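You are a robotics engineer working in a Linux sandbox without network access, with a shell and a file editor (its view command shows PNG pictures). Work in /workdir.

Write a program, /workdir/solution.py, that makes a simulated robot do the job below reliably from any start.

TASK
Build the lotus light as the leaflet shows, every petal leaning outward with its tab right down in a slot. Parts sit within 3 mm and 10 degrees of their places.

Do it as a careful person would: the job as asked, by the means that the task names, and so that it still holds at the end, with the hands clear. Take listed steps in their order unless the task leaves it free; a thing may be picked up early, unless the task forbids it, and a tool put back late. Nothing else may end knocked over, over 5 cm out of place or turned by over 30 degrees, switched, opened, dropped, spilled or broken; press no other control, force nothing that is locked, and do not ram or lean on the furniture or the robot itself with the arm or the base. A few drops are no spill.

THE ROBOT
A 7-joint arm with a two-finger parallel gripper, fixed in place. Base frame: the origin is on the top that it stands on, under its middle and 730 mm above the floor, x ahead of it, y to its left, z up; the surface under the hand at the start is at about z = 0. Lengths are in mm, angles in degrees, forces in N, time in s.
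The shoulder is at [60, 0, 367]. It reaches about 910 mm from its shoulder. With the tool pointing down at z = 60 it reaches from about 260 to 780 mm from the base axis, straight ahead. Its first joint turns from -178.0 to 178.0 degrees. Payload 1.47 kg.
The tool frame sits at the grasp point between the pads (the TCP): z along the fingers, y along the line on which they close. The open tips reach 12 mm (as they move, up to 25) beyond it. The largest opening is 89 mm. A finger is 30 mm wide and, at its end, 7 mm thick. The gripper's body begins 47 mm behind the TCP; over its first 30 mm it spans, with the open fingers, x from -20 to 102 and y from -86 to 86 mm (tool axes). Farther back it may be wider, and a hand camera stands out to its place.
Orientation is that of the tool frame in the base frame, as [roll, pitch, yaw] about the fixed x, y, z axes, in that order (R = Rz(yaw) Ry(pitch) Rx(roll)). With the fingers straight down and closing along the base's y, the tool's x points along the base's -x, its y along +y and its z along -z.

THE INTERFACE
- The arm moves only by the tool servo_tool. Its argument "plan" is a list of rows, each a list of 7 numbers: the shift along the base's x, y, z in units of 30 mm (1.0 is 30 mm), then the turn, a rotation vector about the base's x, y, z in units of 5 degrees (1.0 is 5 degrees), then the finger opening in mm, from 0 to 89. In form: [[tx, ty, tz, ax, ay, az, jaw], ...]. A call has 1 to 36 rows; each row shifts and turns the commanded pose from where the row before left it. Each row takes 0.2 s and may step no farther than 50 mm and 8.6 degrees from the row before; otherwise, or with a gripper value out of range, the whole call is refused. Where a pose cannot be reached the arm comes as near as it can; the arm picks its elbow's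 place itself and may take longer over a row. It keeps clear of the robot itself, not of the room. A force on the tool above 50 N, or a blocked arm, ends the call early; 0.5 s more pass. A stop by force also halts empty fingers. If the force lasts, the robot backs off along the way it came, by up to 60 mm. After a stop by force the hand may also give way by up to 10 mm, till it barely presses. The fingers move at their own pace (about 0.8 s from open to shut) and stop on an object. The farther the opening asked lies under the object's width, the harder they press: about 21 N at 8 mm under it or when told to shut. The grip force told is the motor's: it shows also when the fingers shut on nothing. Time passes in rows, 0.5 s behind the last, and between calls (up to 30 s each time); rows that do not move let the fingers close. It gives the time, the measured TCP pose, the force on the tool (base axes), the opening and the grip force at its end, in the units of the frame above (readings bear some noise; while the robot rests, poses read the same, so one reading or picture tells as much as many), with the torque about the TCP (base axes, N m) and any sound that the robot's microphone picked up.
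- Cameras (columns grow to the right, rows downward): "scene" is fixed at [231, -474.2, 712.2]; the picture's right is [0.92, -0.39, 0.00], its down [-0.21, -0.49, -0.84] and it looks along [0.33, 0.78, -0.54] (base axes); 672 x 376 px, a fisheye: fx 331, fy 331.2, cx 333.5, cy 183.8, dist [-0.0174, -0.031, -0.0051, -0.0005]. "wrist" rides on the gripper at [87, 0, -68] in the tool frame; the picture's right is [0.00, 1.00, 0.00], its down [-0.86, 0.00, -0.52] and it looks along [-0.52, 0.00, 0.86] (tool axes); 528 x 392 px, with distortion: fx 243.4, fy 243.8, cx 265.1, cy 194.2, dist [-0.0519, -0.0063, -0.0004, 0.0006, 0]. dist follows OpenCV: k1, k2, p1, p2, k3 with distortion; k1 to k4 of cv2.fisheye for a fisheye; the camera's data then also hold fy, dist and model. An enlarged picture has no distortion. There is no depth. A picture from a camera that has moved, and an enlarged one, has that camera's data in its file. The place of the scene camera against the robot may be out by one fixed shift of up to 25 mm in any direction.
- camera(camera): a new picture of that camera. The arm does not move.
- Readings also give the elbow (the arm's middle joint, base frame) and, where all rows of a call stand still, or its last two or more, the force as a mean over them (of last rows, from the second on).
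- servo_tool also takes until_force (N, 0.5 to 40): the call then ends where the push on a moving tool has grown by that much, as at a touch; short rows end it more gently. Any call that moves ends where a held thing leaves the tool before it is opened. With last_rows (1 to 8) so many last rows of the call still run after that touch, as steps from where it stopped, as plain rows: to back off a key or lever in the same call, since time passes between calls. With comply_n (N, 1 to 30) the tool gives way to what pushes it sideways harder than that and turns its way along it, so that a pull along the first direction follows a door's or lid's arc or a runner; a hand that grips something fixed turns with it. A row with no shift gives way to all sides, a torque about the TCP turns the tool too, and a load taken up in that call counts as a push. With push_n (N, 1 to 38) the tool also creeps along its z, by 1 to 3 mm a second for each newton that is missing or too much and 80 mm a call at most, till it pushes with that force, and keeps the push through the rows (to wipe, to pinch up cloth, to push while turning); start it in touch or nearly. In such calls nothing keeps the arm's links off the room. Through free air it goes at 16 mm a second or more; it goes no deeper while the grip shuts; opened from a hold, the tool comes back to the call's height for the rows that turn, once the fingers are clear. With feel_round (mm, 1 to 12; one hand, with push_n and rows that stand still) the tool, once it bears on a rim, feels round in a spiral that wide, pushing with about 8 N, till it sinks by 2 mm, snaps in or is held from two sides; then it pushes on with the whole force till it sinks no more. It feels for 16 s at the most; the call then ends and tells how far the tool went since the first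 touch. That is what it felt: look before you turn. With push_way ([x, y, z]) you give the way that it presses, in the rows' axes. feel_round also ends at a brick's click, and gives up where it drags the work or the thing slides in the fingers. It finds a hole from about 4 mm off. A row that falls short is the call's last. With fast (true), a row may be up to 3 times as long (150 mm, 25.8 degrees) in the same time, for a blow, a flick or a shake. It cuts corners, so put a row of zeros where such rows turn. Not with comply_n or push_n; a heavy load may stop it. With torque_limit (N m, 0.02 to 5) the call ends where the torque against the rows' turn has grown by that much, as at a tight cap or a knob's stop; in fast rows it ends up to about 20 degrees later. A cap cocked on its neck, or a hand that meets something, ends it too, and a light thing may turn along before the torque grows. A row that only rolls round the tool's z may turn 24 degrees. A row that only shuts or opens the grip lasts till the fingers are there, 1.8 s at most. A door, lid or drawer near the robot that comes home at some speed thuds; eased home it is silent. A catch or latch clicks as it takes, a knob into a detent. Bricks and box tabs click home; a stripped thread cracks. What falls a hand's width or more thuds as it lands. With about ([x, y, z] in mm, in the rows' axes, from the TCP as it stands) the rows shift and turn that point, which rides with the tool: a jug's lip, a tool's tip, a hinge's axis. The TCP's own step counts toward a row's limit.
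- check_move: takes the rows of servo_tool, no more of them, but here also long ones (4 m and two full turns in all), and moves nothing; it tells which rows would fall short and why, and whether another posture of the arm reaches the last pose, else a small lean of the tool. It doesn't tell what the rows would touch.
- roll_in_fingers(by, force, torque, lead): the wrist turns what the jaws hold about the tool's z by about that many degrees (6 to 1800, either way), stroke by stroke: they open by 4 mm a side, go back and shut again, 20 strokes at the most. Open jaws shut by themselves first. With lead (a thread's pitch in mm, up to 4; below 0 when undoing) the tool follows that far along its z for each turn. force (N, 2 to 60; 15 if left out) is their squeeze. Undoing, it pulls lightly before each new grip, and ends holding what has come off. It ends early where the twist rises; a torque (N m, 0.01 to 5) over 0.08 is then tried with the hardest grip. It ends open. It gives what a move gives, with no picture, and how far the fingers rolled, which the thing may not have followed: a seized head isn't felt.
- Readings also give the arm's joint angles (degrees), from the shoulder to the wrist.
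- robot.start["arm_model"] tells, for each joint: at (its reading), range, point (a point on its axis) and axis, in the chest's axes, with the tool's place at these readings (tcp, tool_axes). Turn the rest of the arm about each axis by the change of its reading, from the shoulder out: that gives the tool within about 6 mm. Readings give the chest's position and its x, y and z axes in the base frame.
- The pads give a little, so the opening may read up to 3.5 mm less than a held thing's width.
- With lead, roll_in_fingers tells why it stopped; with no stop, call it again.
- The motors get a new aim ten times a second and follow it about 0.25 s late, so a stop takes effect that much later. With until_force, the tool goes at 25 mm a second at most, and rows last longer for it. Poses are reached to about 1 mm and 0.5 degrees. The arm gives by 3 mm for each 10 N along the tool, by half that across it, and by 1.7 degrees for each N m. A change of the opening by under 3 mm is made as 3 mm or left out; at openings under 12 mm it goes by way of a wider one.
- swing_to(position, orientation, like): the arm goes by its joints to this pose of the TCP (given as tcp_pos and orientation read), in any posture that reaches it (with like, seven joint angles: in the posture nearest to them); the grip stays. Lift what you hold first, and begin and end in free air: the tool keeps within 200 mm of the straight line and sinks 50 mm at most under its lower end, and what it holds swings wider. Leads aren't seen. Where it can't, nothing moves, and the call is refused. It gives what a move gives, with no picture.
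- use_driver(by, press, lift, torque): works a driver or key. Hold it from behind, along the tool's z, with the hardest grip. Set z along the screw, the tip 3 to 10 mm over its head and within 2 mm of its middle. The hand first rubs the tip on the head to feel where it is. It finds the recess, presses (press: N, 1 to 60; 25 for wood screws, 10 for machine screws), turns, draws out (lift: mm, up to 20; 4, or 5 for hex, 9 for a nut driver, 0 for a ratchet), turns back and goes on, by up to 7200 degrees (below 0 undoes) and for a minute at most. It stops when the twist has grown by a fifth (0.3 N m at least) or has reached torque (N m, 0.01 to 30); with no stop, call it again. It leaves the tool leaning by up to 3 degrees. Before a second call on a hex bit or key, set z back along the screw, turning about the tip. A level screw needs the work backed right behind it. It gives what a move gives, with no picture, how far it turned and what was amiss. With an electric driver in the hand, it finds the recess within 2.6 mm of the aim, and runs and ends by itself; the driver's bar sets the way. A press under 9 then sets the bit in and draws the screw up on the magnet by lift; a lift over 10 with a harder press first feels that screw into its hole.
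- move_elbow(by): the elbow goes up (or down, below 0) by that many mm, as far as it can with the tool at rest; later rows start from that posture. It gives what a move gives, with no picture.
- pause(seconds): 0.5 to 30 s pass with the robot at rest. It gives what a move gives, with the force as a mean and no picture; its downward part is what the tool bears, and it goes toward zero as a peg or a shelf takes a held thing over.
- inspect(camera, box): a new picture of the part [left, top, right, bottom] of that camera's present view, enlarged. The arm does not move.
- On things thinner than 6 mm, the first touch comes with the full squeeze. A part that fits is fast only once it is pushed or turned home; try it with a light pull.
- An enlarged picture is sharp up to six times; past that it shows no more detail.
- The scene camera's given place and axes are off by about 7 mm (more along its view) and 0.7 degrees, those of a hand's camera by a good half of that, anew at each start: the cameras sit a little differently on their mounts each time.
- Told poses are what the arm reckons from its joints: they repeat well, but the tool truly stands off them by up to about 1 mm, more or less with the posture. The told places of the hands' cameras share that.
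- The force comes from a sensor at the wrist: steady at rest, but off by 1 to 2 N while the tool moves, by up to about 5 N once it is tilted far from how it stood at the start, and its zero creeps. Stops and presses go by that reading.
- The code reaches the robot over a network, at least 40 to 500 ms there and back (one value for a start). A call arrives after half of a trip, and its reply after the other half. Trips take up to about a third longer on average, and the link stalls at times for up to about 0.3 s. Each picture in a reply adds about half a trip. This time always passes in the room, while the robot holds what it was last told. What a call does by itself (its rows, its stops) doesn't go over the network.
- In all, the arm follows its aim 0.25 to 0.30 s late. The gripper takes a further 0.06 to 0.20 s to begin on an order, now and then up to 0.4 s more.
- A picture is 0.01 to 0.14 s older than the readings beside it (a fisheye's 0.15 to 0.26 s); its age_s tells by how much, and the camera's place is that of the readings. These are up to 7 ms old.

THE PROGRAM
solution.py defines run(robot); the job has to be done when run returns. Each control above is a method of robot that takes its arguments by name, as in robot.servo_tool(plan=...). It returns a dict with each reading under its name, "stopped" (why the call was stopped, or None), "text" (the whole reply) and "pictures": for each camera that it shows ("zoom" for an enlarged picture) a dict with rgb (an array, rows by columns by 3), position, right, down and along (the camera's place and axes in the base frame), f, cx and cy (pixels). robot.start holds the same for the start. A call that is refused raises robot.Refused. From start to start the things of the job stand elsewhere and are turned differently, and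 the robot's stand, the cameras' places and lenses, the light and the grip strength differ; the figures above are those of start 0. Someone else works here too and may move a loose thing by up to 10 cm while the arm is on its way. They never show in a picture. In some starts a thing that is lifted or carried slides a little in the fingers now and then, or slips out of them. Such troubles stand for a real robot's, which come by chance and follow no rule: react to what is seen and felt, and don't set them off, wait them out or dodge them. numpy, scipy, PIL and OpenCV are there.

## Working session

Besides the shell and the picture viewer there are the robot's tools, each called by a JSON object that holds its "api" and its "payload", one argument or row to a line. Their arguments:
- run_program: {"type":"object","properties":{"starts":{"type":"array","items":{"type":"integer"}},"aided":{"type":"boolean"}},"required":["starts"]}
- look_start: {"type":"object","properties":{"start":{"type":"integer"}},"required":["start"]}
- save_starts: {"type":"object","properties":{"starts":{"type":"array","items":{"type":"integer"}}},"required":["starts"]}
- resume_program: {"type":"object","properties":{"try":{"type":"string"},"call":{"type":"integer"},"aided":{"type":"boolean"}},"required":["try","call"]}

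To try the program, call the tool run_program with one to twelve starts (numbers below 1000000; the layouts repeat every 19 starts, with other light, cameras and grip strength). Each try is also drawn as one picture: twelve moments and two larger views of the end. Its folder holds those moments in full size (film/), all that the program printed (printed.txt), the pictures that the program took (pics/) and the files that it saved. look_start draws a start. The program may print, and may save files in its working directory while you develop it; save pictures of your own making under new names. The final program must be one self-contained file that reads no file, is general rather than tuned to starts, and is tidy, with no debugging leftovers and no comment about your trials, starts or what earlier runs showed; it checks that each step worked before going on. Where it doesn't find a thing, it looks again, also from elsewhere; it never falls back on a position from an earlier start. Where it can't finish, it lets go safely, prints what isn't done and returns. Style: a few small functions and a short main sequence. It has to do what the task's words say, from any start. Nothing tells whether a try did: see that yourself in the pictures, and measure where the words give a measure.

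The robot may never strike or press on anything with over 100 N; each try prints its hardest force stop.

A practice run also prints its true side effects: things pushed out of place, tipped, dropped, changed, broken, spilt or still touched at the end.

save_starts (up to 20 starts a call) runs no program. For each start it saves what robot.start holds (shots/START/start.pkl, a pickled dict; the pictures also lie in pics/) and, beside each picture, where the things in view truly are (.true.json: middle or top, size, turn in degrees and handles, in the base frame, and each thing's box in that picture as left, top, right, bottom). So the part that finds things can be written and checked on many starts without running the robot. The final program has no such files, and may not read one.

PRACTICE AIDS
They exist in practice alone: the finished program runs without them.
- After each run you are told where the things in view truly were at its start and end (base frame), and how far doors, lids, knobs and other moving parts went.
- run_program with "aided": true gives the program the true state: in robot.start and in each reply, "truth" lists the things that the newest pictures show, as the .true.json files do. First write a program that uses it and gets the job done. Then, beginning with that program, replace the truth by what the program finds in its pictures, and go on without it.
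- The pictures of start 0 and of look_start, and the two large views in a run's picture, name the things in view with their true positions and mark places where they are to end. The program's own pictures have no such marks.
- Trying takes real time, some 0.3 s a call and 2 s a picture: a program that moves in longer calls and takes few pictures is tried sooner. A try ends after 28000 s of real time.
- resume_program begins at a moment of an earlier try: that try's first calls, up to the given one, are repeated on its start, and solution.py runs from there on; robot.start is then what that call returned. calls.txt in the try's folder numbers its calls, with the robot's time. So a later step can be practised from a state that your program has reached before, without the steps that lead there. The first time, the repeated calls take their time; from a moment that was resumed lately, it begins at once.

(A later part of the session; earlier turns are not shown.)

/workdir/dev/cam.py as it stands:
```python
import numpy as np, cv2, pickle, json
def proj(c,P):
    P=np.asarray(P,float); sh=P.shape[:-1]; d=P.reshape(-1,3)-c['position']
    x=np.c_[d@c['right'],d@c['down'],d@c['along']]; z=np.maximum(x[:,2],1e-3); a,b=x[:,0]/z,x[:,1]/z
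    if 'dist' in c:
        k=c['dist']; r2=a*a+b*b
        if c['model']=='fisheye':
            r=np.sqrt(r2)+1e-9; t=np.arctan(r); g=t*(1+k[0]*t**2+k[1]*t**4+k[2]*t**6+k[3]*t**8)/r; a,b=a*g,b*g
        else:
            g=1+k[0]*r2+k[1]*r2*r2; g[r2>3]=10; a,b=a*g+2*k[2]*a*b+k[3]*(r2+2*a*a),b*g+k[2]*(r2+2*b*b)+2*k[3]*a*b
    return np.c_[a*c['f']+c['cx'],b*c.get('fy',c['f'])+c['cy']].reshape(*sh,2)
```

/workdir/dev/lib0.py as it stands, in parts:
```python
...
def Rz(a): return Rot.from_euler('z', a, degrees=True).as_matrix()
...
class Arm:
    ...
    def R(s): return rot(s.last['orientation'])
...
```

View /tmp/a.png

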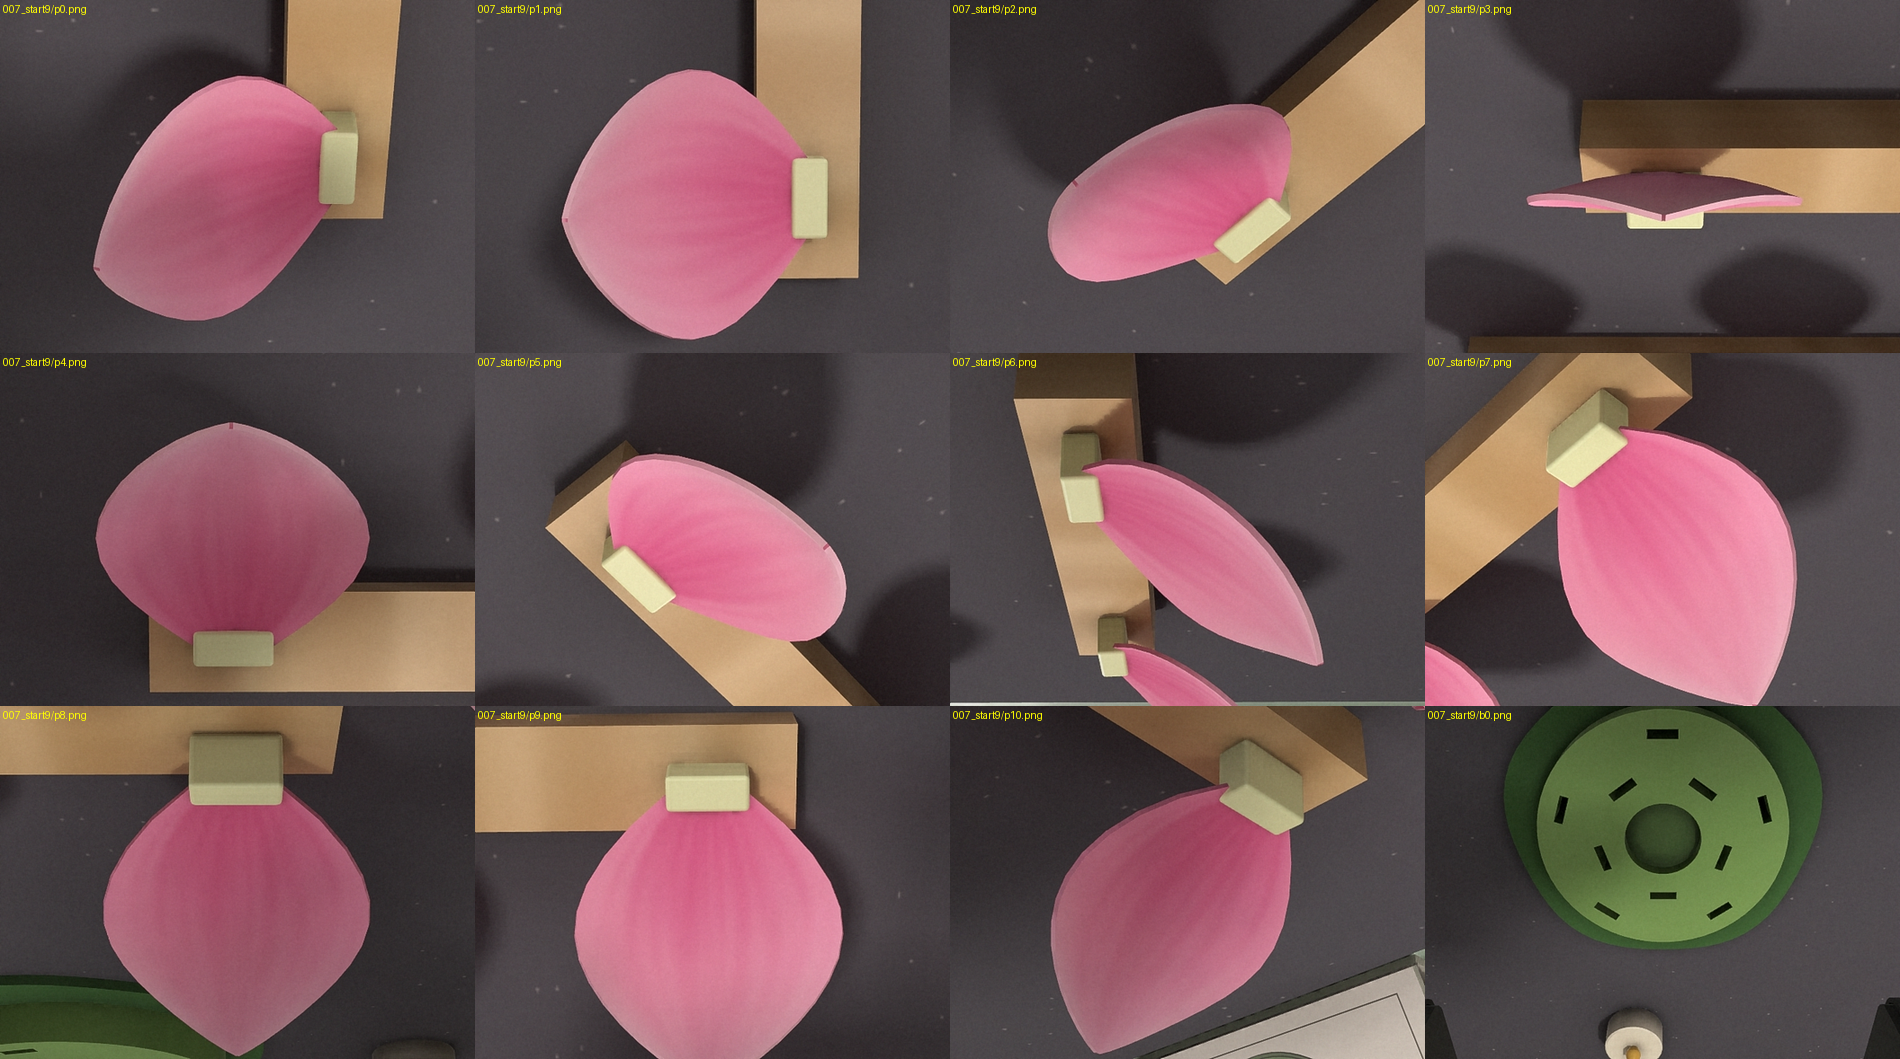

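View /tmp/b.png

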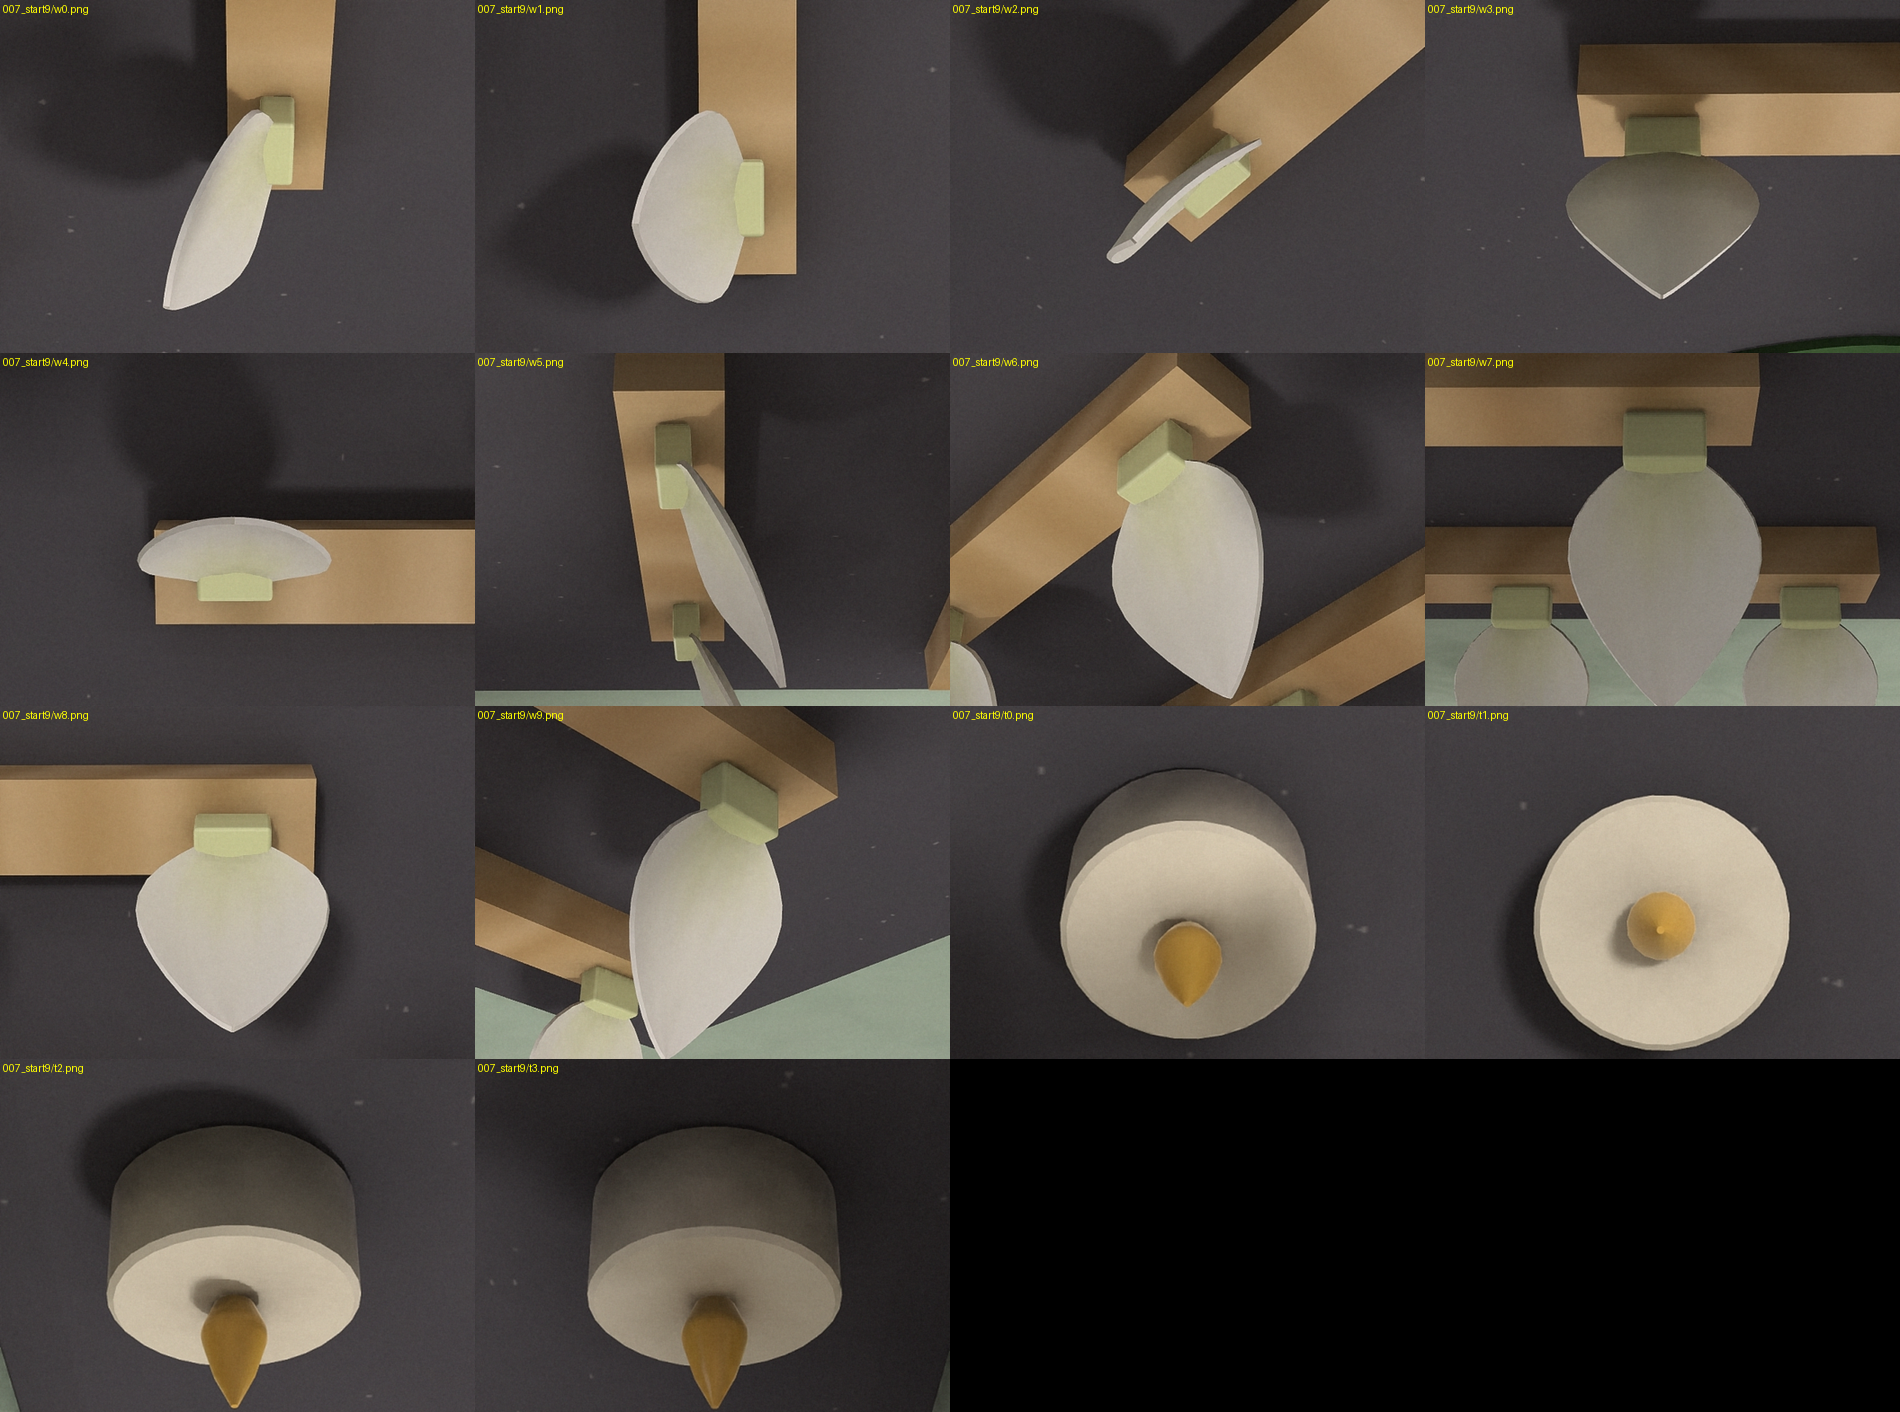

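```bash
cd /workdir; cat > dev/ba.py <<'E'
import sys,glob; sys.path.insert(0,'dev')
from cam import *; from lib0 import *
from scipy.optimize import least_squares
from scipy.ndimage import map_coordinates, gaussian_filter
np.set_printoptions(precision=3,suppress=True,linewidth=160)
RC=np.array([[0,-0.85582,-0.51728],[1,0,0],[0,-0.51728,0.85582]]); PC=np.array([86.5,0,-67.7])
def cam(p,h,mode='pic',dv=np.zeros(6)):
    if mode=='pic': R=Rot.from_matrix(np.c_[p['right'],p['down'],p['along']]).as_matrix(); t=p['position']
    else: R=p['R']@RC; t=p['tcp']+p['R']@PC
    t=t+R@h[:3]+dv[:3]; R=R@Rot.from_rotvec(h[3:6]+dv[3:],degrees=True).as_matrix()
    return dict(position=t,right=R[:,0],down=R[:,1],along=R[:,2],f=p['f']*(1+(h[6] if len(h)>6 else 0)/100),cx=p['cx'],cy=p['cy'])
def model(g):
    x,y,z,yaw,ri,ro,L,W,Rt,Rh=g; P=[];N=[]
    for k in range(10):
        r=ro if k%2 else ri; M=Rz(yaw+36*k)
        for s in (-1,1):
            for t in np.linspace(-.38,.38,6): P.append(M@[r+s*W/2,t*L,0]); N.append(M@[s,0,0])
            for t in (-.2,.2): P.append(M@[r+t*W,s*L/2,0]); N.append(M@[0,s,0])
    for a in range(0,360,15):
        P.append(Rz(a)@[Rt,0,0]); N.append(Rz(a)@[-1,0,0]); P.append(Rz(a)@[Rh,0,0]); N.append(Rz(a)@[1,0,0])
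    return np.array(P)+[x,y,z],np.array(N)
def search(im,uv,n,w):
    s=np.arange(-w,w+.01,.25); q=uv[:,None]+n[:,None]*s[:,None]
    v=map_coordinates(im,[q[...,1],q[...,0]],order=1,cval=np.nan); g=np.gradient(v,axis=1); ok=np.isfinite(g).all(1); g=np.nan_to_num(g)
    i=g.argmax(1); m=g.max(1); wt=np.maximum(g-0.5*m[:,None],0)*(np.abs(s-s[i][:,None])<2)
    d=(wt*s).sum(1)/(wt.sum(1)+1e-9); return uv+n*d[:,None],ok&(m>1)
if __name__=='__main__':
    pics=[pickle.load(open(f,'rb')) for f in sorted(glob.glob('runs/007_start9/b*.pkl'))]
    ims=[gaussian_filter(p['rgb'][...,1].astype(float),0.7) for p in pics]
    g0=np.array([289,-100,26,0,33,54,14.7,4.5,63,19.5]); n=len(pics)
    # coarse: per view shift from the dark blobs
    obs=[]
    for p,im in zip(pics,ims):
        c=cam(p,np.zeros(6)); P,N=model(g0); uv=proj(c,P); nn=proj(c,P+N*.1)-uv; T=proj(c,P+np.cross(N,[0,0,1])*.1)-uv; T/=np.linalg.norm(T,axis=1)[:,None]; nn-=T*(nn*T).sum(1)[:,None]; nn/=np.linalg.norm(nn,axis=1)[:,None]
        f=lambda q: map_coordinates(im,[q[:,1],q[:,0]],order=1)
        sh=max(((i,j) for i in range(-24,25) for j in range(-24,25)),key=lambda s:(f(uv+s+nn*2)-f(uv+s-nn*2)).sum())
        q,ok=search(im,uv+sh,nn,4); obs.append((q,nn,ok))
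    for mode,free_f,sv in (('pic',0,.3),('tcp',0,.3),('pic',1,.3),('pic',0,.001),('tcp',0,.001)):
      x=np.r_[g0,np.zeros(7+6*n)]; ob=list(obs)
      for it in range(3):
        def res(x):
            P,N=model(x[:10]); r=[]
            for i,(p,(q,nn,ok)) in enumerate(zip(pics,ob)):
                r.append((((proj(cam(p,x[10:17],mode,x[17+6*i:23+6*i]),P)-q)*nn).sum(1))[ok]/.3)
            return np.r_[np.concatenate(r),(x[17:].reshape(-1,6)/[sv,sv,sv,sv/10,sv/10,sv/10]).ravel(),x[16]/(10 if free_f else 1e-3)]
        s=least_squares(res,x,loss='soft_l1',x_scale='jac'); x=s.x; P,N=model(x[:10])
        ob=[(lambda t:(t[0],o[1],t[1]))(search(im,proj(cam(p,x[10:17],mode,x[17+6*i:23+6*i]),P),o[1],2.5)) for i,(p,im,o) in enumerate(zip(pics,ims,ob))]
      print(mode,sv,'cost',s.cost,'med',np.median(np.abs(s.fun))*.3,'\n',x[:10],x[10:17]); 
      if sv>.01: print(x[17:].reshape(-1,6).std(0))
      if (mode,free_f,sv)==('pic',0,.3): np.save('dev/h9.npy',x[10:16]); print(x[17:].reshape(-1,6))
E
python3 dev/ba.py
```

```text
pic 0.3 cost 86.08537618481822 med 0.06173851126028275 
 [289.334 -99.72   26.486  -0.009  33.017  53.029  14.413   4.306  64.037  19.594] [ 1.138  1.335  0.101 -0.146 -0.11   0.144 -0.   ]
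[0.063 0.05  0.081 0.008 0.006 0.008]
[[-0.124  0.017 -0.001  0.007  0.004 -0.008]
 [-0.064 -0.072 -0.049 -0.001 -0.008 -0.004]
 [ 0.026 -0.008 -0.064  0.008 -0.008 -0.003]
 [ 0.063  0.053  0.112  0.009  0.001  0.013]
 [ 0.002  0.044 -0.079  0.005  0.008 -0.007]
 [-0.023 -0.08   0.012 -0.015  0.001  0.016]
 [ 0.044 -0.011  0.151 -0.008  0.008  0.001]
 [ 0.069  0.055 -0.064 -0.005 -0.006 -0.005]]
tcp 0.3 cost 88.32492979369617 med 0.06338527395392878 
 [288.711 -99.973  26.399  -0.086  32.97   52.953  14.392   4.3    63.946  19.566] [ 1.156  1.288  0.413 -0.142 -0.15   0.252 -0.   ]
[0.098 0.056 0.13  0.008 0.011 0.015]
pic 0.3 cost 85.93220415399927 med 0.06213931334809958 
 [289.333 -99.721  26.495  -0.009  33.037  53.06   14.421   4.308  64.074  19.606] [ 1.138  1.354  0.162 -0.142 -0.11   0.144 -0.092]
[0.058 0.05  0.082 0.008 0.006 0.008]
pic 0.001 cost 274.43291753964183 med 0.12768885397943192 
 [289.331 -99.679  26.374  -0.46   33.203  53.327  14.49    4.329  64.391  19.703] [ 1.856  1.457 -1.026 -0.112 -0.304  0.556 -0.   ]
tcp 0.001 cost 505.93018418239285 med 0.17143739352475879 
 [288.66  -99.983  26.165  -0.683  33.216  53.35   14.495   4.33   64.419  19.713] [ 2.142  1.439 -1.021 -0.088 -0.416  0.787 -0.   ]
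```

```bash
cd /workdir; cat > dev/shape.py <<'E'
import sys,glob; sys.path.insert(0,'dev')
from ba import *
h=np.load('dev/h9.npy')
S=np.array([0,.06,.12,.2,.28,.36,.44,.52,.6,.68,.76,.84,.92,1.])
def box_tris(lo,hi):
    V=np.array([[x,y,z] for x in (lo[0],hi[0]) for y in (lo[1],hi[1]) for z in (lo[2],hi[2])],float)
    F=[(0,1,3,2),(4,6,7,5),(0,4,5,1),(2,3,7,6),(0,2,6,4),(1,5,7,3)]
    return np.array([V[[f[0],f[i],f[i+1]]] for f in F for i in (1,2)])
def box_edges(lo,hi,n=5):
    P=[];T=[];c=(np.array(lo)+hi)/2;d=(np.array(hi)-lo)/2
    for a in range(3):
        b,e=(a+1)%3,(a+2)%3
        for s in (-1,1):
            for u in (-1,1):
                for t in np.linspace(-.7,.7,n):
                    p=np.zeros(3);p[a]=t*d[a];p[b]=s*(d[b]-.15);p[e]=u*(d[e]-.15);P.append(c+p);T.append(np.eye(3)[a])
    return np.array(P),np.array(T)
def surf(g,s,v,side):
    cx,cy,cz,x0,z0,lean,L,t,cup,bend,cup2=g[:11]; w=np.interp(s,S,g[11:]); y=w*v
    n=cup*(y/20)**2+cup2*v*v*w/20+bend*4*s*(1-s)+side*t/2; a=np.radians(lean)
    return np.stack([x0+s*L*np.sin(a)-n*np.cos(a),y,z0+s*L*np.cos(a)+n*np.sin(a)],-1)
def mesh(g):
    T=[]
    s,v=np.meshgrid(S,np.linspace(-1,1,7),indexing='ij'); G=[surf(g,s,v,k) for k in (-1,1)]
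    quads=lambda A:[np.stack([A[:-1,:-1],A[1:,:-1],A[1:,1:]],2).reshape(-1,3,3),np.stack([A[:-1,:-1],A[1:,1:],A[:-1,1:]],2).reshape(-1,3,3)]
    for A in G+[np.stack([G[0][:,j],G[1][:,j]],1) for j in (0,-1)]: T+=quads(A)
    T=np.concatenate(T); B=box_tris([-g[0]/2,-g[1]/2,0],[g[0]/2,g[1]/2,g[2]])
    return np.concatenate([T,B]),np.r_[np.ones(len(T)),2*np.ones(len(B))]
def edges(g):
    s=np.linspace(.02,.985,45); P=[];T=[]
    for v in (-1,1):
        for k in (-1,1): P.append(surf(g,s,v,k)); T.append((surf(g,s+.005,v,k)-surf(g,s-.005,v,k)))
    P=np.concatenate(P);T=np.concatenate(T); p,t=box_edges([-g[0]/2,-g[1]/2,0],[g[0]/2,g[1]/2,g[2]])
    return np.r_[P,p],np.r_[T/np.linalg.norm(T,axis=1)[:,None],t],np.r_[np.ones(len(P)),2*np.ones(len(p))]
def cast(o,D,T,lab):
    e1=T[:,1]-T[:,0];e2=T[:,2]-T[:,0];s=o-T[:,0];q=np.cross(s,e1)
    det=D@np.cross(e2,e1).T; det[np.abs(det)<1e-9]=1e-9; u=D@np.cross(e2,s).T/det; v=D@q.T/det; t=(e2*q).sum(1)/det
    t=np.where((u>=0)&(v>=0)&(u+v<=1)&(t>0),t,np.inf); i=t.argmin(1); d=t.min(1); return np.where(np.isfinite(d),lab[i],0),d
def rays(c,uv):
    D=(uv[:,:1]-c['cx'])/c['f']*c['right']+(uv[:,1:]-c['cy'])/c['f']*c['down']+c['along']; return D/np.linalg.norm(D,axis=1)[:,None]
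def pose(x): return Rz(-90)@Rot.from_rotvec(x[3:6],degrees=True).as_matrix(),x[:3]
def csearch(im,uv,n,w):
    s=np.arange(-w,w+.01,.5); q=uv[:,None]+n[:,None]*s[:,None]
    v=np.stack([map_coordinates(im[...,k],[q[...,1],q[...,0]],order=1,cval=np.nan) for k in range(3)],-1)
    g=np.linalg.norm(np.gradient(v,axis=1),axis=2); ok=np.isfinite(g).all(1); g=np.nan_to_num(g)
    i=(g*np.exp(-(s/w)**2)).argmax(1); m=g[np.arange(len(g)),i]; wt=np.maximum(g-0.5*m[:,None],0)*(np.abs(s-s[i][:,None])<2)
    return uv+n*((wt*s).sum(1)/(wt.sum(1)+1e-9))[:,None],ok&(m>.6)
if __name__=='__main__':
    k=sys.argv[1]; fs=sorted(glob.glob(f'runs/007_start9/{k}*.pkl')); pics=[pickle.load(open(f,'rb')) for f in fs]; n=len(pics)
    def feat(im):
        l=np.log(gaussian_filter(im.astype(float),(.7,.7,0))+10); return np.stack([l.mean(2)*25,(l[...,0]-l[...,1])*100,(l[...,2]-l[...,1])*100],-1)
    ims=[feat(p['rgb']) for p in pics]
    prof=np.array([.3,.47,.62,.79,.92,.99,1,.96,.87,.74,.58,.41,.22,.01])
    if k=='p': g=np.r_[7,16,12,1,10,45,62,1.6,2,0,0,28*prof]; x=np.r_[359.3,159.3,22.4,0,2,0]
    else: g=np.r_[7,16,12,1,10,18,54,1.6,3,0,0,21*np.r_[.36,.56,.71,.87,.97,1,.97,.91,.81,.68,.53,.37,.19,.01]]; x=np.r_[359.3,-329.7,22.4,0,2,0]
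    X=np.r_[x,g,np.zeros(6*n)]; ng=len(g); X0=X.copy()
    for w in (22,16,12,8,6,4,3,3):
        ob=[]; R,t=pose(X); g=X[6:6+ng]; P,T,lab=edges(g); M,ml=mesh(g); P=P@R.T+t;T=T@R.T;M=M@R.T+t; vis=[]
        for i,(p,im) in enumerate(zip(pics,ims)):
            c=cam(p,h,'pic',X[6+ng+6*i:][:6]); uv=proj(c,P); d=proj(c,P+T*.1)-uv; nn=np.c_[d[:,1],-d[:,0]]; nn/=np.linalg.norm(nn,axis=1)[:,None]
            dist=np.linalg.norm(P-c['position'],axis=1); (la,da),(lb,db)=[cast(c['position'],rays(c,uv+s*nn*1.6),M,ml) for s in (1,-1)]
            keep=((la==lab)&(np.abs(da-dist)<3)&(lb!=lab)&(db>dist))|((lb==lab)&(np.abs(db-dist)<3)&(la!=lab)&(da>dist))
            q,ok=csearch(im,uv,nn,w); ob.append((q,nn,ok&keep))
            v=p['rgb'][...,::-1].copy()
            for u in uv[keep]: cv2.circle(v,tuple(np.int32(u*16)),16,(0,255,0),-1,shift=4)
            vis.append(v)
        def res(X):
            R,t=pose(X); g=X[6:6+ng]; P=edges(g)[0]@R.T+t
            r=[(((proj(cam(p,h,'pic',X[6+ng+6*i:][:6]),P)-q)*nn).sum(1))[ok]/(w/6) for i,(p,(q,nn,ok)) in enumerate(zip(pics,ob))]
            return np.r_[np.concatenate(r),(X[6+ng:].reshape(-1,6)/[.15,.15,.15,.02,.02,.02]).ravel(),(X-X0)[6:6+ng]/np.r_[[3]*4,.3,5,5,.5,3,3,.001,[4]*13,.2],(X[4]-2)/.3]
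        s=least_squares(res,X,loss='cauchy',x_scale='jac',max_nfev=12); X=s.x
        print(w,np.median(np.abs(s.fun))*w/6,X[:6],X[6:17],X[17:6+ng])
    np.save(f'dev/g_{k}.npy',X[6:6+ng]); M=mesh(X[6:6+ng])[0].reshape(-1,3); print(M.min(0),M.max(0))
    while len(vis)%4: vis.append(vis[0]*0)
    cv2.imwrite(f'/tmp/fit_{k}.png',np.vstack([np.hstack([v[:392,:527] for v in vis[i:i+4]]) for i in range(0,len(vis),4)]))
E
python3 dev/shape.py p & python3 dev/shape.py w > /tmp/w.txt; wait; cat /tmp/w.txt
```

```text
22 2.8702051020043555 [359.514 159.599  22.566   0.124   2.056   0.242] [ 8.404 18.126 12.164  1.82   9.059 45.195 64.    -0.678  0.901 -0.129  0.   ] [12.202 15.397 18.478 22.246 25.198 27.072 27.094 26.298 24.856 20.623 16.94  12.225  7.767  0.404]
16 0.8912438678440937 [359.445 159.914  22.656   0.22    2.357   0.179] [ 7.968 18.027 11.744  1.528  9.18  47.769 63.646 -0.076  1.771 -4.385 -0.   ] [10.307 14.599 18.264 22.312 25.322 27.213 27.907 27.515 26.115 22.889 18.893 14.03   8.162 -0.68 ]
12 0.5596110420585582 [359.451 159.848  22.602   0.331   2.003   0.288] [ 8.209 18.225 11.501  1.574  9.607 47.928 63.434 -0.005  3.261 -8.537 -0.   ] [10.197 14.829 18.728 22.833 25.786 27.699 28.482 28.035 26.325 23.338 19.361 14.296  7.977 -1.473]
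8 0.43135102770027944 [359.402 159.904  20.812   0.323   2.004   0.277] [ 8.265 18.362 11.441  2.197  9.712 47.287 62.946 -0.     3.798 -9.75  -0.   ] [10.748 15.445 19.265 23.26  26.106 27.943 28.655 28.13  26.398 23.467 19.474 14.464  8.2    0.27 ]
6 0.37567168449756916 [359.407 159.864  20.211   0.228   1.981   0.218] [ 8.327 18.43  11.427  2.496  9.849 47.34  62.634  0.001  3.697 -9.506 -0.   ] [11.128 15.739 19.533 23.441 26.261 28.05  28.733 28.188 26.459 23.533 19.573 14.583  8.438  0.123]
4 0.3255365052333779 [359.424 160.104  20.027   0.134   2.425   0.092] [ 8.377 18.511 11.397  2.686  9.696 46.843 62.923  0.     3.582 -9.326 -0.   ] [11.357 15.941 19.718 23.584 26.407 28.133 28.781 28.199 26.405 23.403 19.359 14.301  8.07  -0.618]
3 0.3095466344160671 [359.428 160.118  20.33    0.145   2.39    0.069] [ 8.409 18.541 11.322  2.852  9.667 46.686 63.036  0.     3.547 -9.305 -0.   ] [11.589 16.104 19.872 23.687 26.484 28.166 28.773 28.124 26.241 23.192 19.061 13.937  7.546 -1.406]
3 0.28832736877864484 [359.393 160.172  20.503   0.128   2.597   0.077] [ 8.394 18.53  11.29   3.183  9.753 46.336 62.75   0.     3.532 -9.252 -0.   ] [11.934 16.396 20.091 23.866 26.573 28.216 28.749 28.048 26.125 23.048 18.901 13.769  7.3   -1.221]
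[ -4.197 -28.749   0.   ] [48.576 28.749 53.087]
22 0.9387388756300625 [ 359.295 -329.86    22.323    0.212    2.024    0.247] [ 8.228 18.197 11.877  1.279  9.805 21.393 55.761  0.655  2.876 -2.157 -0.   ] [ 8.568 12.454 15.726 19.071 20.662 21.097 20.284 19.179 17.208 14.671 11.673  8.3    4.46   0.278]
16 0.4906913927459602 [ 359.242 -329.756   22.353   -0.065    1.96    -0.268] [ 7.956 18.13  11.778  1.657  9.904 21.32  55.077  0.899  3.43  -3.319 -0.   ] [ 8.493 12.495 15.906 19.089 20.784 21.322 20.853 19.596 17.594 15.092 12.221  8.873  5.016  0.217]
12 0.394675938622527 [ 359.328 -329.835   22.448   -0.025    1.989   -0.209] [ 8.151 18.132 11.574  1.862 10.056 20.97  54.781  1.146  3.619 -3.386 -0.   ] [ 8.878 12.788 16.102 19.111 20.743 21.302 20.834 19.439 17.444 14.936 12.015  8.707  4.919  0.195]
8 0.3206522260110411 [ 359.32  -329.869   22.585   -0.033    1.989   -0.191] [ 8.231 18.148 11.557  2.098 10.294 20.791 54.422  1.212  3.676 -3.335 -0.   ] [ 9.405 13.126 16.291 19.221 20.753 21.284 20.751 19.307 17.318 14.806 11.914  8.59   4.831  0.178]
6 0.29962694772139054 [ 359.322 -329.912   22.652   -0.037    2.029   -0.155] [ 8.287 18.148 11.477  2.399 10.628 20.531 53.997  1.233  3.756 -3.303 -0.   ] [10.08  13.538 16.622 19.37  20.802 21.268 20.667 19.198 17.182 14.693 11.798  8.506  4.752  0.158]
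4 0.258650171895527 [ 359.31  -329.908   22.58    -0.018    2.065   -0.049] [ 8.306 18.153 11.436  2.607 10.986 20.456 53.633  1.123  3.779 -3.304 -0.   ] [10.563 13.991 16.944 19.531 20.909 21.272 20.6   19.123 17.09  14.594 11.714  8.436  4.689  0.106]
3 0.24165028682720435 [ 359.318 -329.916   22.512   -0.021    2.128   -0.029] [ 8.311 18.154 11.43   2.493 10.909 20.353 54.365  1.071  3.746 -3.379 -0.   ] [10.445 13.909 16.892 19.549 20.957 21.279 20.558 19.034 16.938 14.366 11.411  8.058  4.17  -0.615]
3 0.2295264581852344 [ 359.344 -329.973   22.457   -0.013    2.128   -0.011] [ 8.301 18.169 11.413  2.384 10.769 20.295 55.031  1.038  3.74  -3.466 -0.   ] [10.238 13.793 16.834 19.541 20.973 21.285 20.535 18.973 16.839 14.201 11.183  7.761  3.76  -1.304]
[ -4.151 -21.285   0.   ] [21.958 21.285 62.569]
```

View /tmp/fit_p.png

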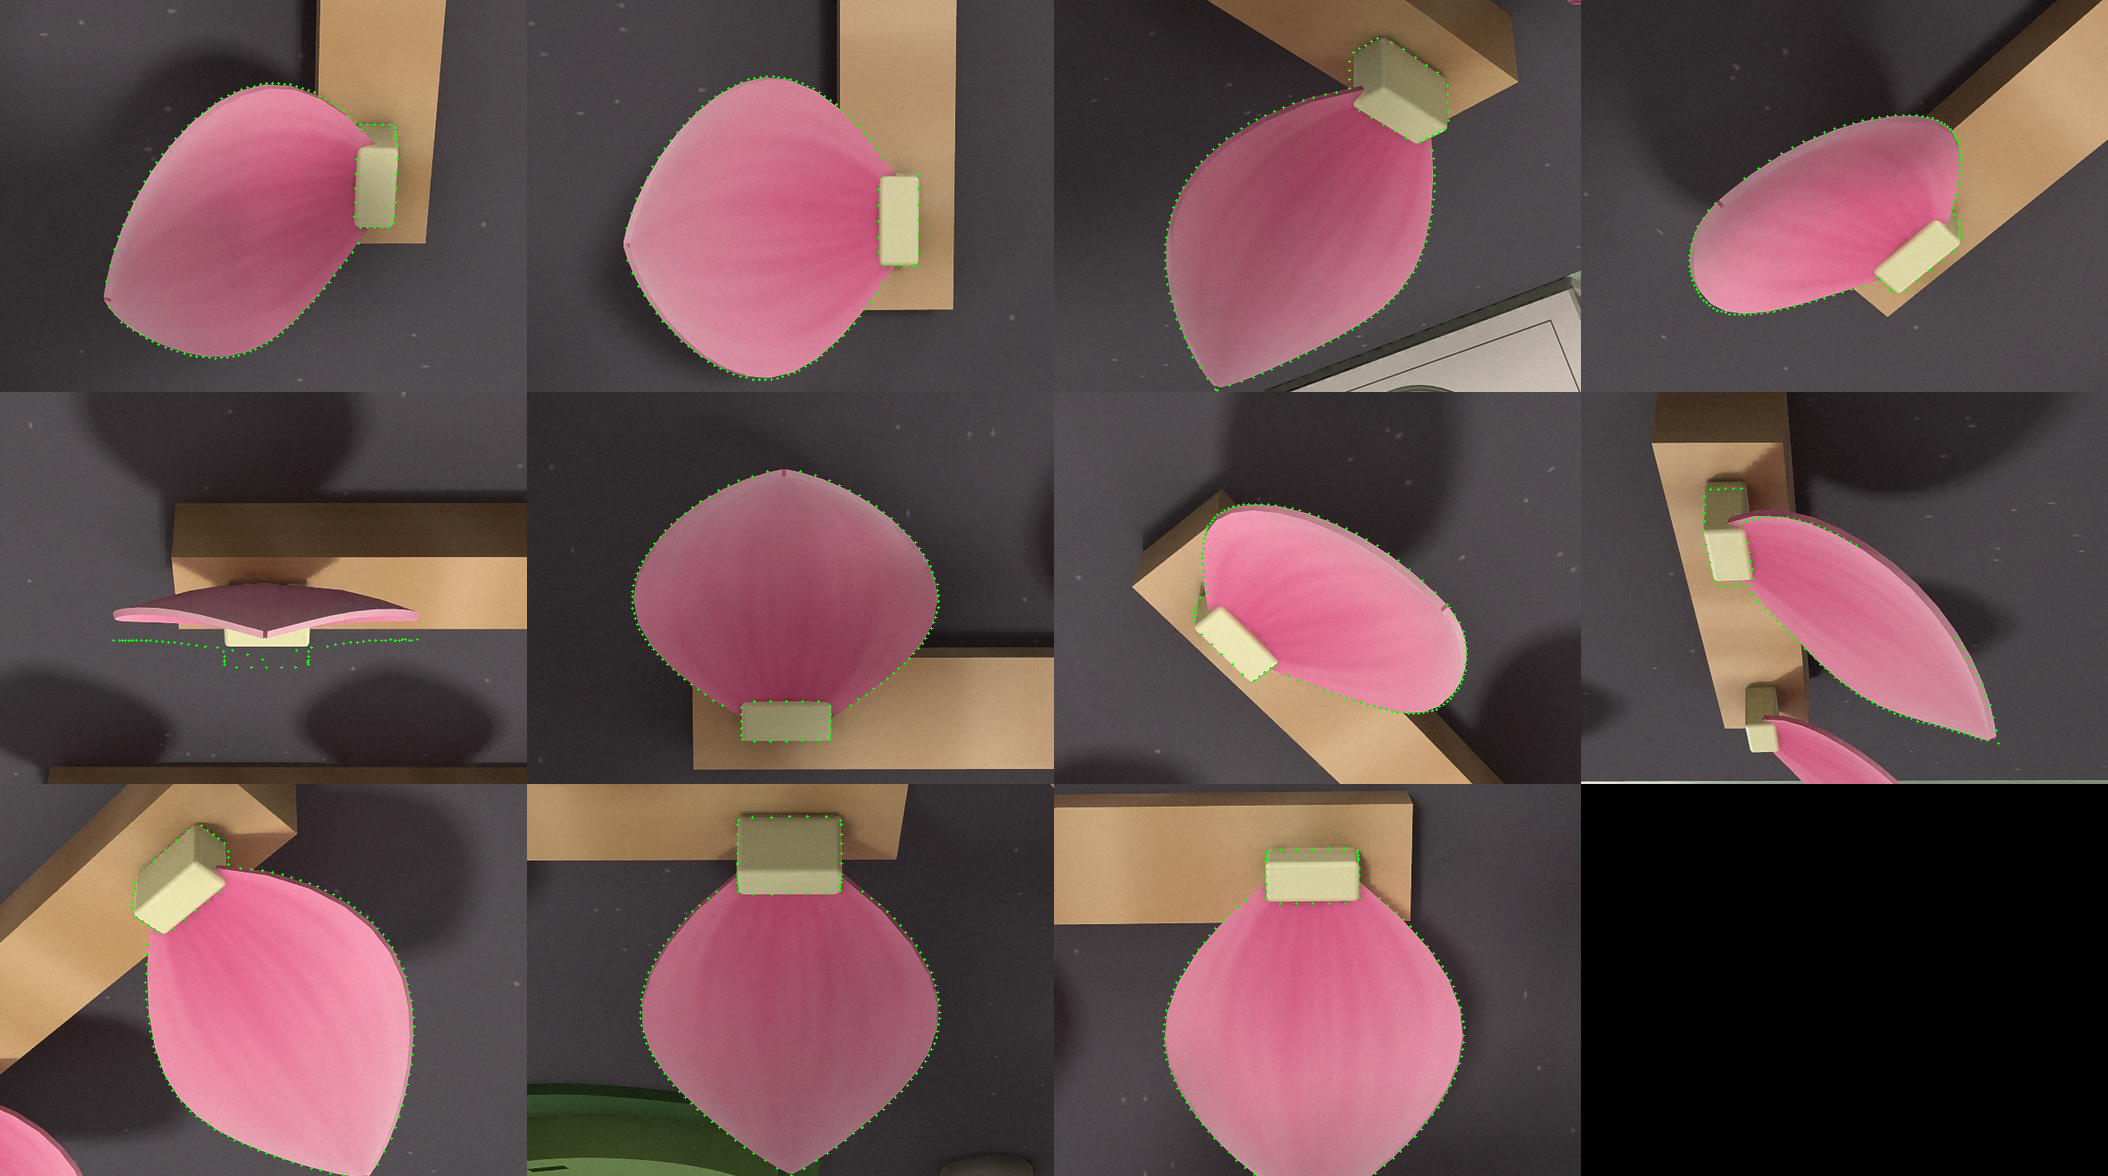

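```bash
cd /workdir; python3 - <<'E'
s=open('dev/shape.py').read()
s=s.replace("""    s=np.linspace(.02,.985,45); P=[];T=[]
    for v in (-1,1):
        for k in (-1,1): P.append(surf(g,s,v,k)); T.append((surf(g,s+.005,v,k)-surf(g,s-.005,v,k)))""","""    P=[];T=[]
    for v in (-1,1):
        for k in (-1,1):
            A=surf(g,S,v,k)
            for t in (.17,.5,.83): P.append(A[:-1]+t*np.diff(A,axis=0)); T.append(np.diff(A,axis=0))""")
s=s.replace("(d[b]-.15)","d[b]").replace("(d[e]-.15)","d[e]").replace("uv+s*nn*1.6","uv+s*nn*.15")
s=s.replace("l=np.log(gaussian_filter(im.astype(float),(.7,.7,0))+10); return np.stack([l.mean(2)*25,(l[...,0]-l[...,1])*100,(l[...,2]-l[...,1])*100],-1)","return gaussian_filter(im.astype(float),(.7,.7,0))")
s=s.replace("g=np.r_[7,16,12,1,10,45,62,1.6,2,0,0,28*prof]","g=np.r_[7.8,17.8,11.7,1.3,9.2,48,63,2,1.7,-3,0,10,14.6,18.2,22.3,25.3,27.2,27.9,27.5,26,22.9,18.9,14,8,.3]").replace("x=np.r_[359.3,159.3,22.4,0,2,0]","x=np.r_[359.4,159.9,22.5,0,2,0]")
s=s.replace("g=np.r_[7,16,12,1,10,18,54,1.6,3,0,0,21*np.r_[.36,.56,.71,.87,.97,1,.97,.91,.81,.68,.53,.37,.19,.01]]","g=np.r_[7.8,17.8,11.7,1.6,10,21,55,2,3.4,-3,0,8.5,12.5,15.9,19,20.7,21,20.7,19.5,17.5,15,12,8.8,5,.3]")
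s=s.replace("for w in (22,16,12,8,6,4,3,3)","for w in (10,8,6,4,3,3,3)")
s=s.replace("return np.r_[np.concatenate(r),(X","r=np.concatenate(r); r=np.sign(r)*np.sqrt(np.log1p(r*r))\n            return np.r_[r,(X[2]-22.5)/.05,(X").replace("loss='cauchy',","").replace("[3]*4,.3,5,5,.5,3,3,.001,[4]*13,.2]","[3]*4,.001,5,5,.3,3,3,.001,[4]*13,.01]")
open('dev/shape.py','w').write(s)
E
python3 dev/shape.py p | tail -3 & python3 dev/shape.py w > /tmp/w.txt; wait; tail -3 /tmp/w.txt
```

```text
3 0.28604624696784947 [359.403 159.8    22.543  -0.082   1.841  -0.045] [  7.733  17.888  11.21   -3.47    9.2    50.552  66.683   1.118   3.701 -11.109  -0.   ] [10.     9.007 13.944 19.438 23.467 26.301 27.889 28.077 26.899 24.38  20.544 15.515  9.23   0.3  ]
3 0.2811821119333721 [359.403 159.806  22.549  -0.084   1.838  -0.041] [  7.762  17.919  11.171  -3.516   9.2    50.605  66.699   1.128   3.69  -11.105  -0.   ] [ 9.303  8.968 13.89  19.394 23.441 26.286 27.872 28.081 26.903 24.397 20.553 15.536  9.241  0.3  ]
[ -4.381 -28.081   0.   ] [48.386 28.081 51.968]
3 0.23840025023135655 [ 359.31  -329.897   22.549   -0.063    1.842   -0.075] [ 7.798 17.818 11.148  2.143 10.    20.909 54.286  1.294  3.714 -3.279 -0.   ] [ 9.285 12.969 16.04  19.018 20.594 21.171 20.675 19.234 17.287 14.807 11.923  8.645  4.91   0.299]
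3 0.24298007899431118 [ 359.311 -329.908   22.548   -0.062    1.845   -0.08 ] [ 7.808 17.818 11.154  2.135 10.    20.906 54.294  1.291  3.715 -3.28  -0.   ] [ 9.283 12.969 16.034 19.018 20.59  21.188 20.678 19.236 17.29  14.807 11.92   8.648  4.908  0.299]
[ -3.904 -21.188   0.   ] [22.112 21.188 60.951]
```

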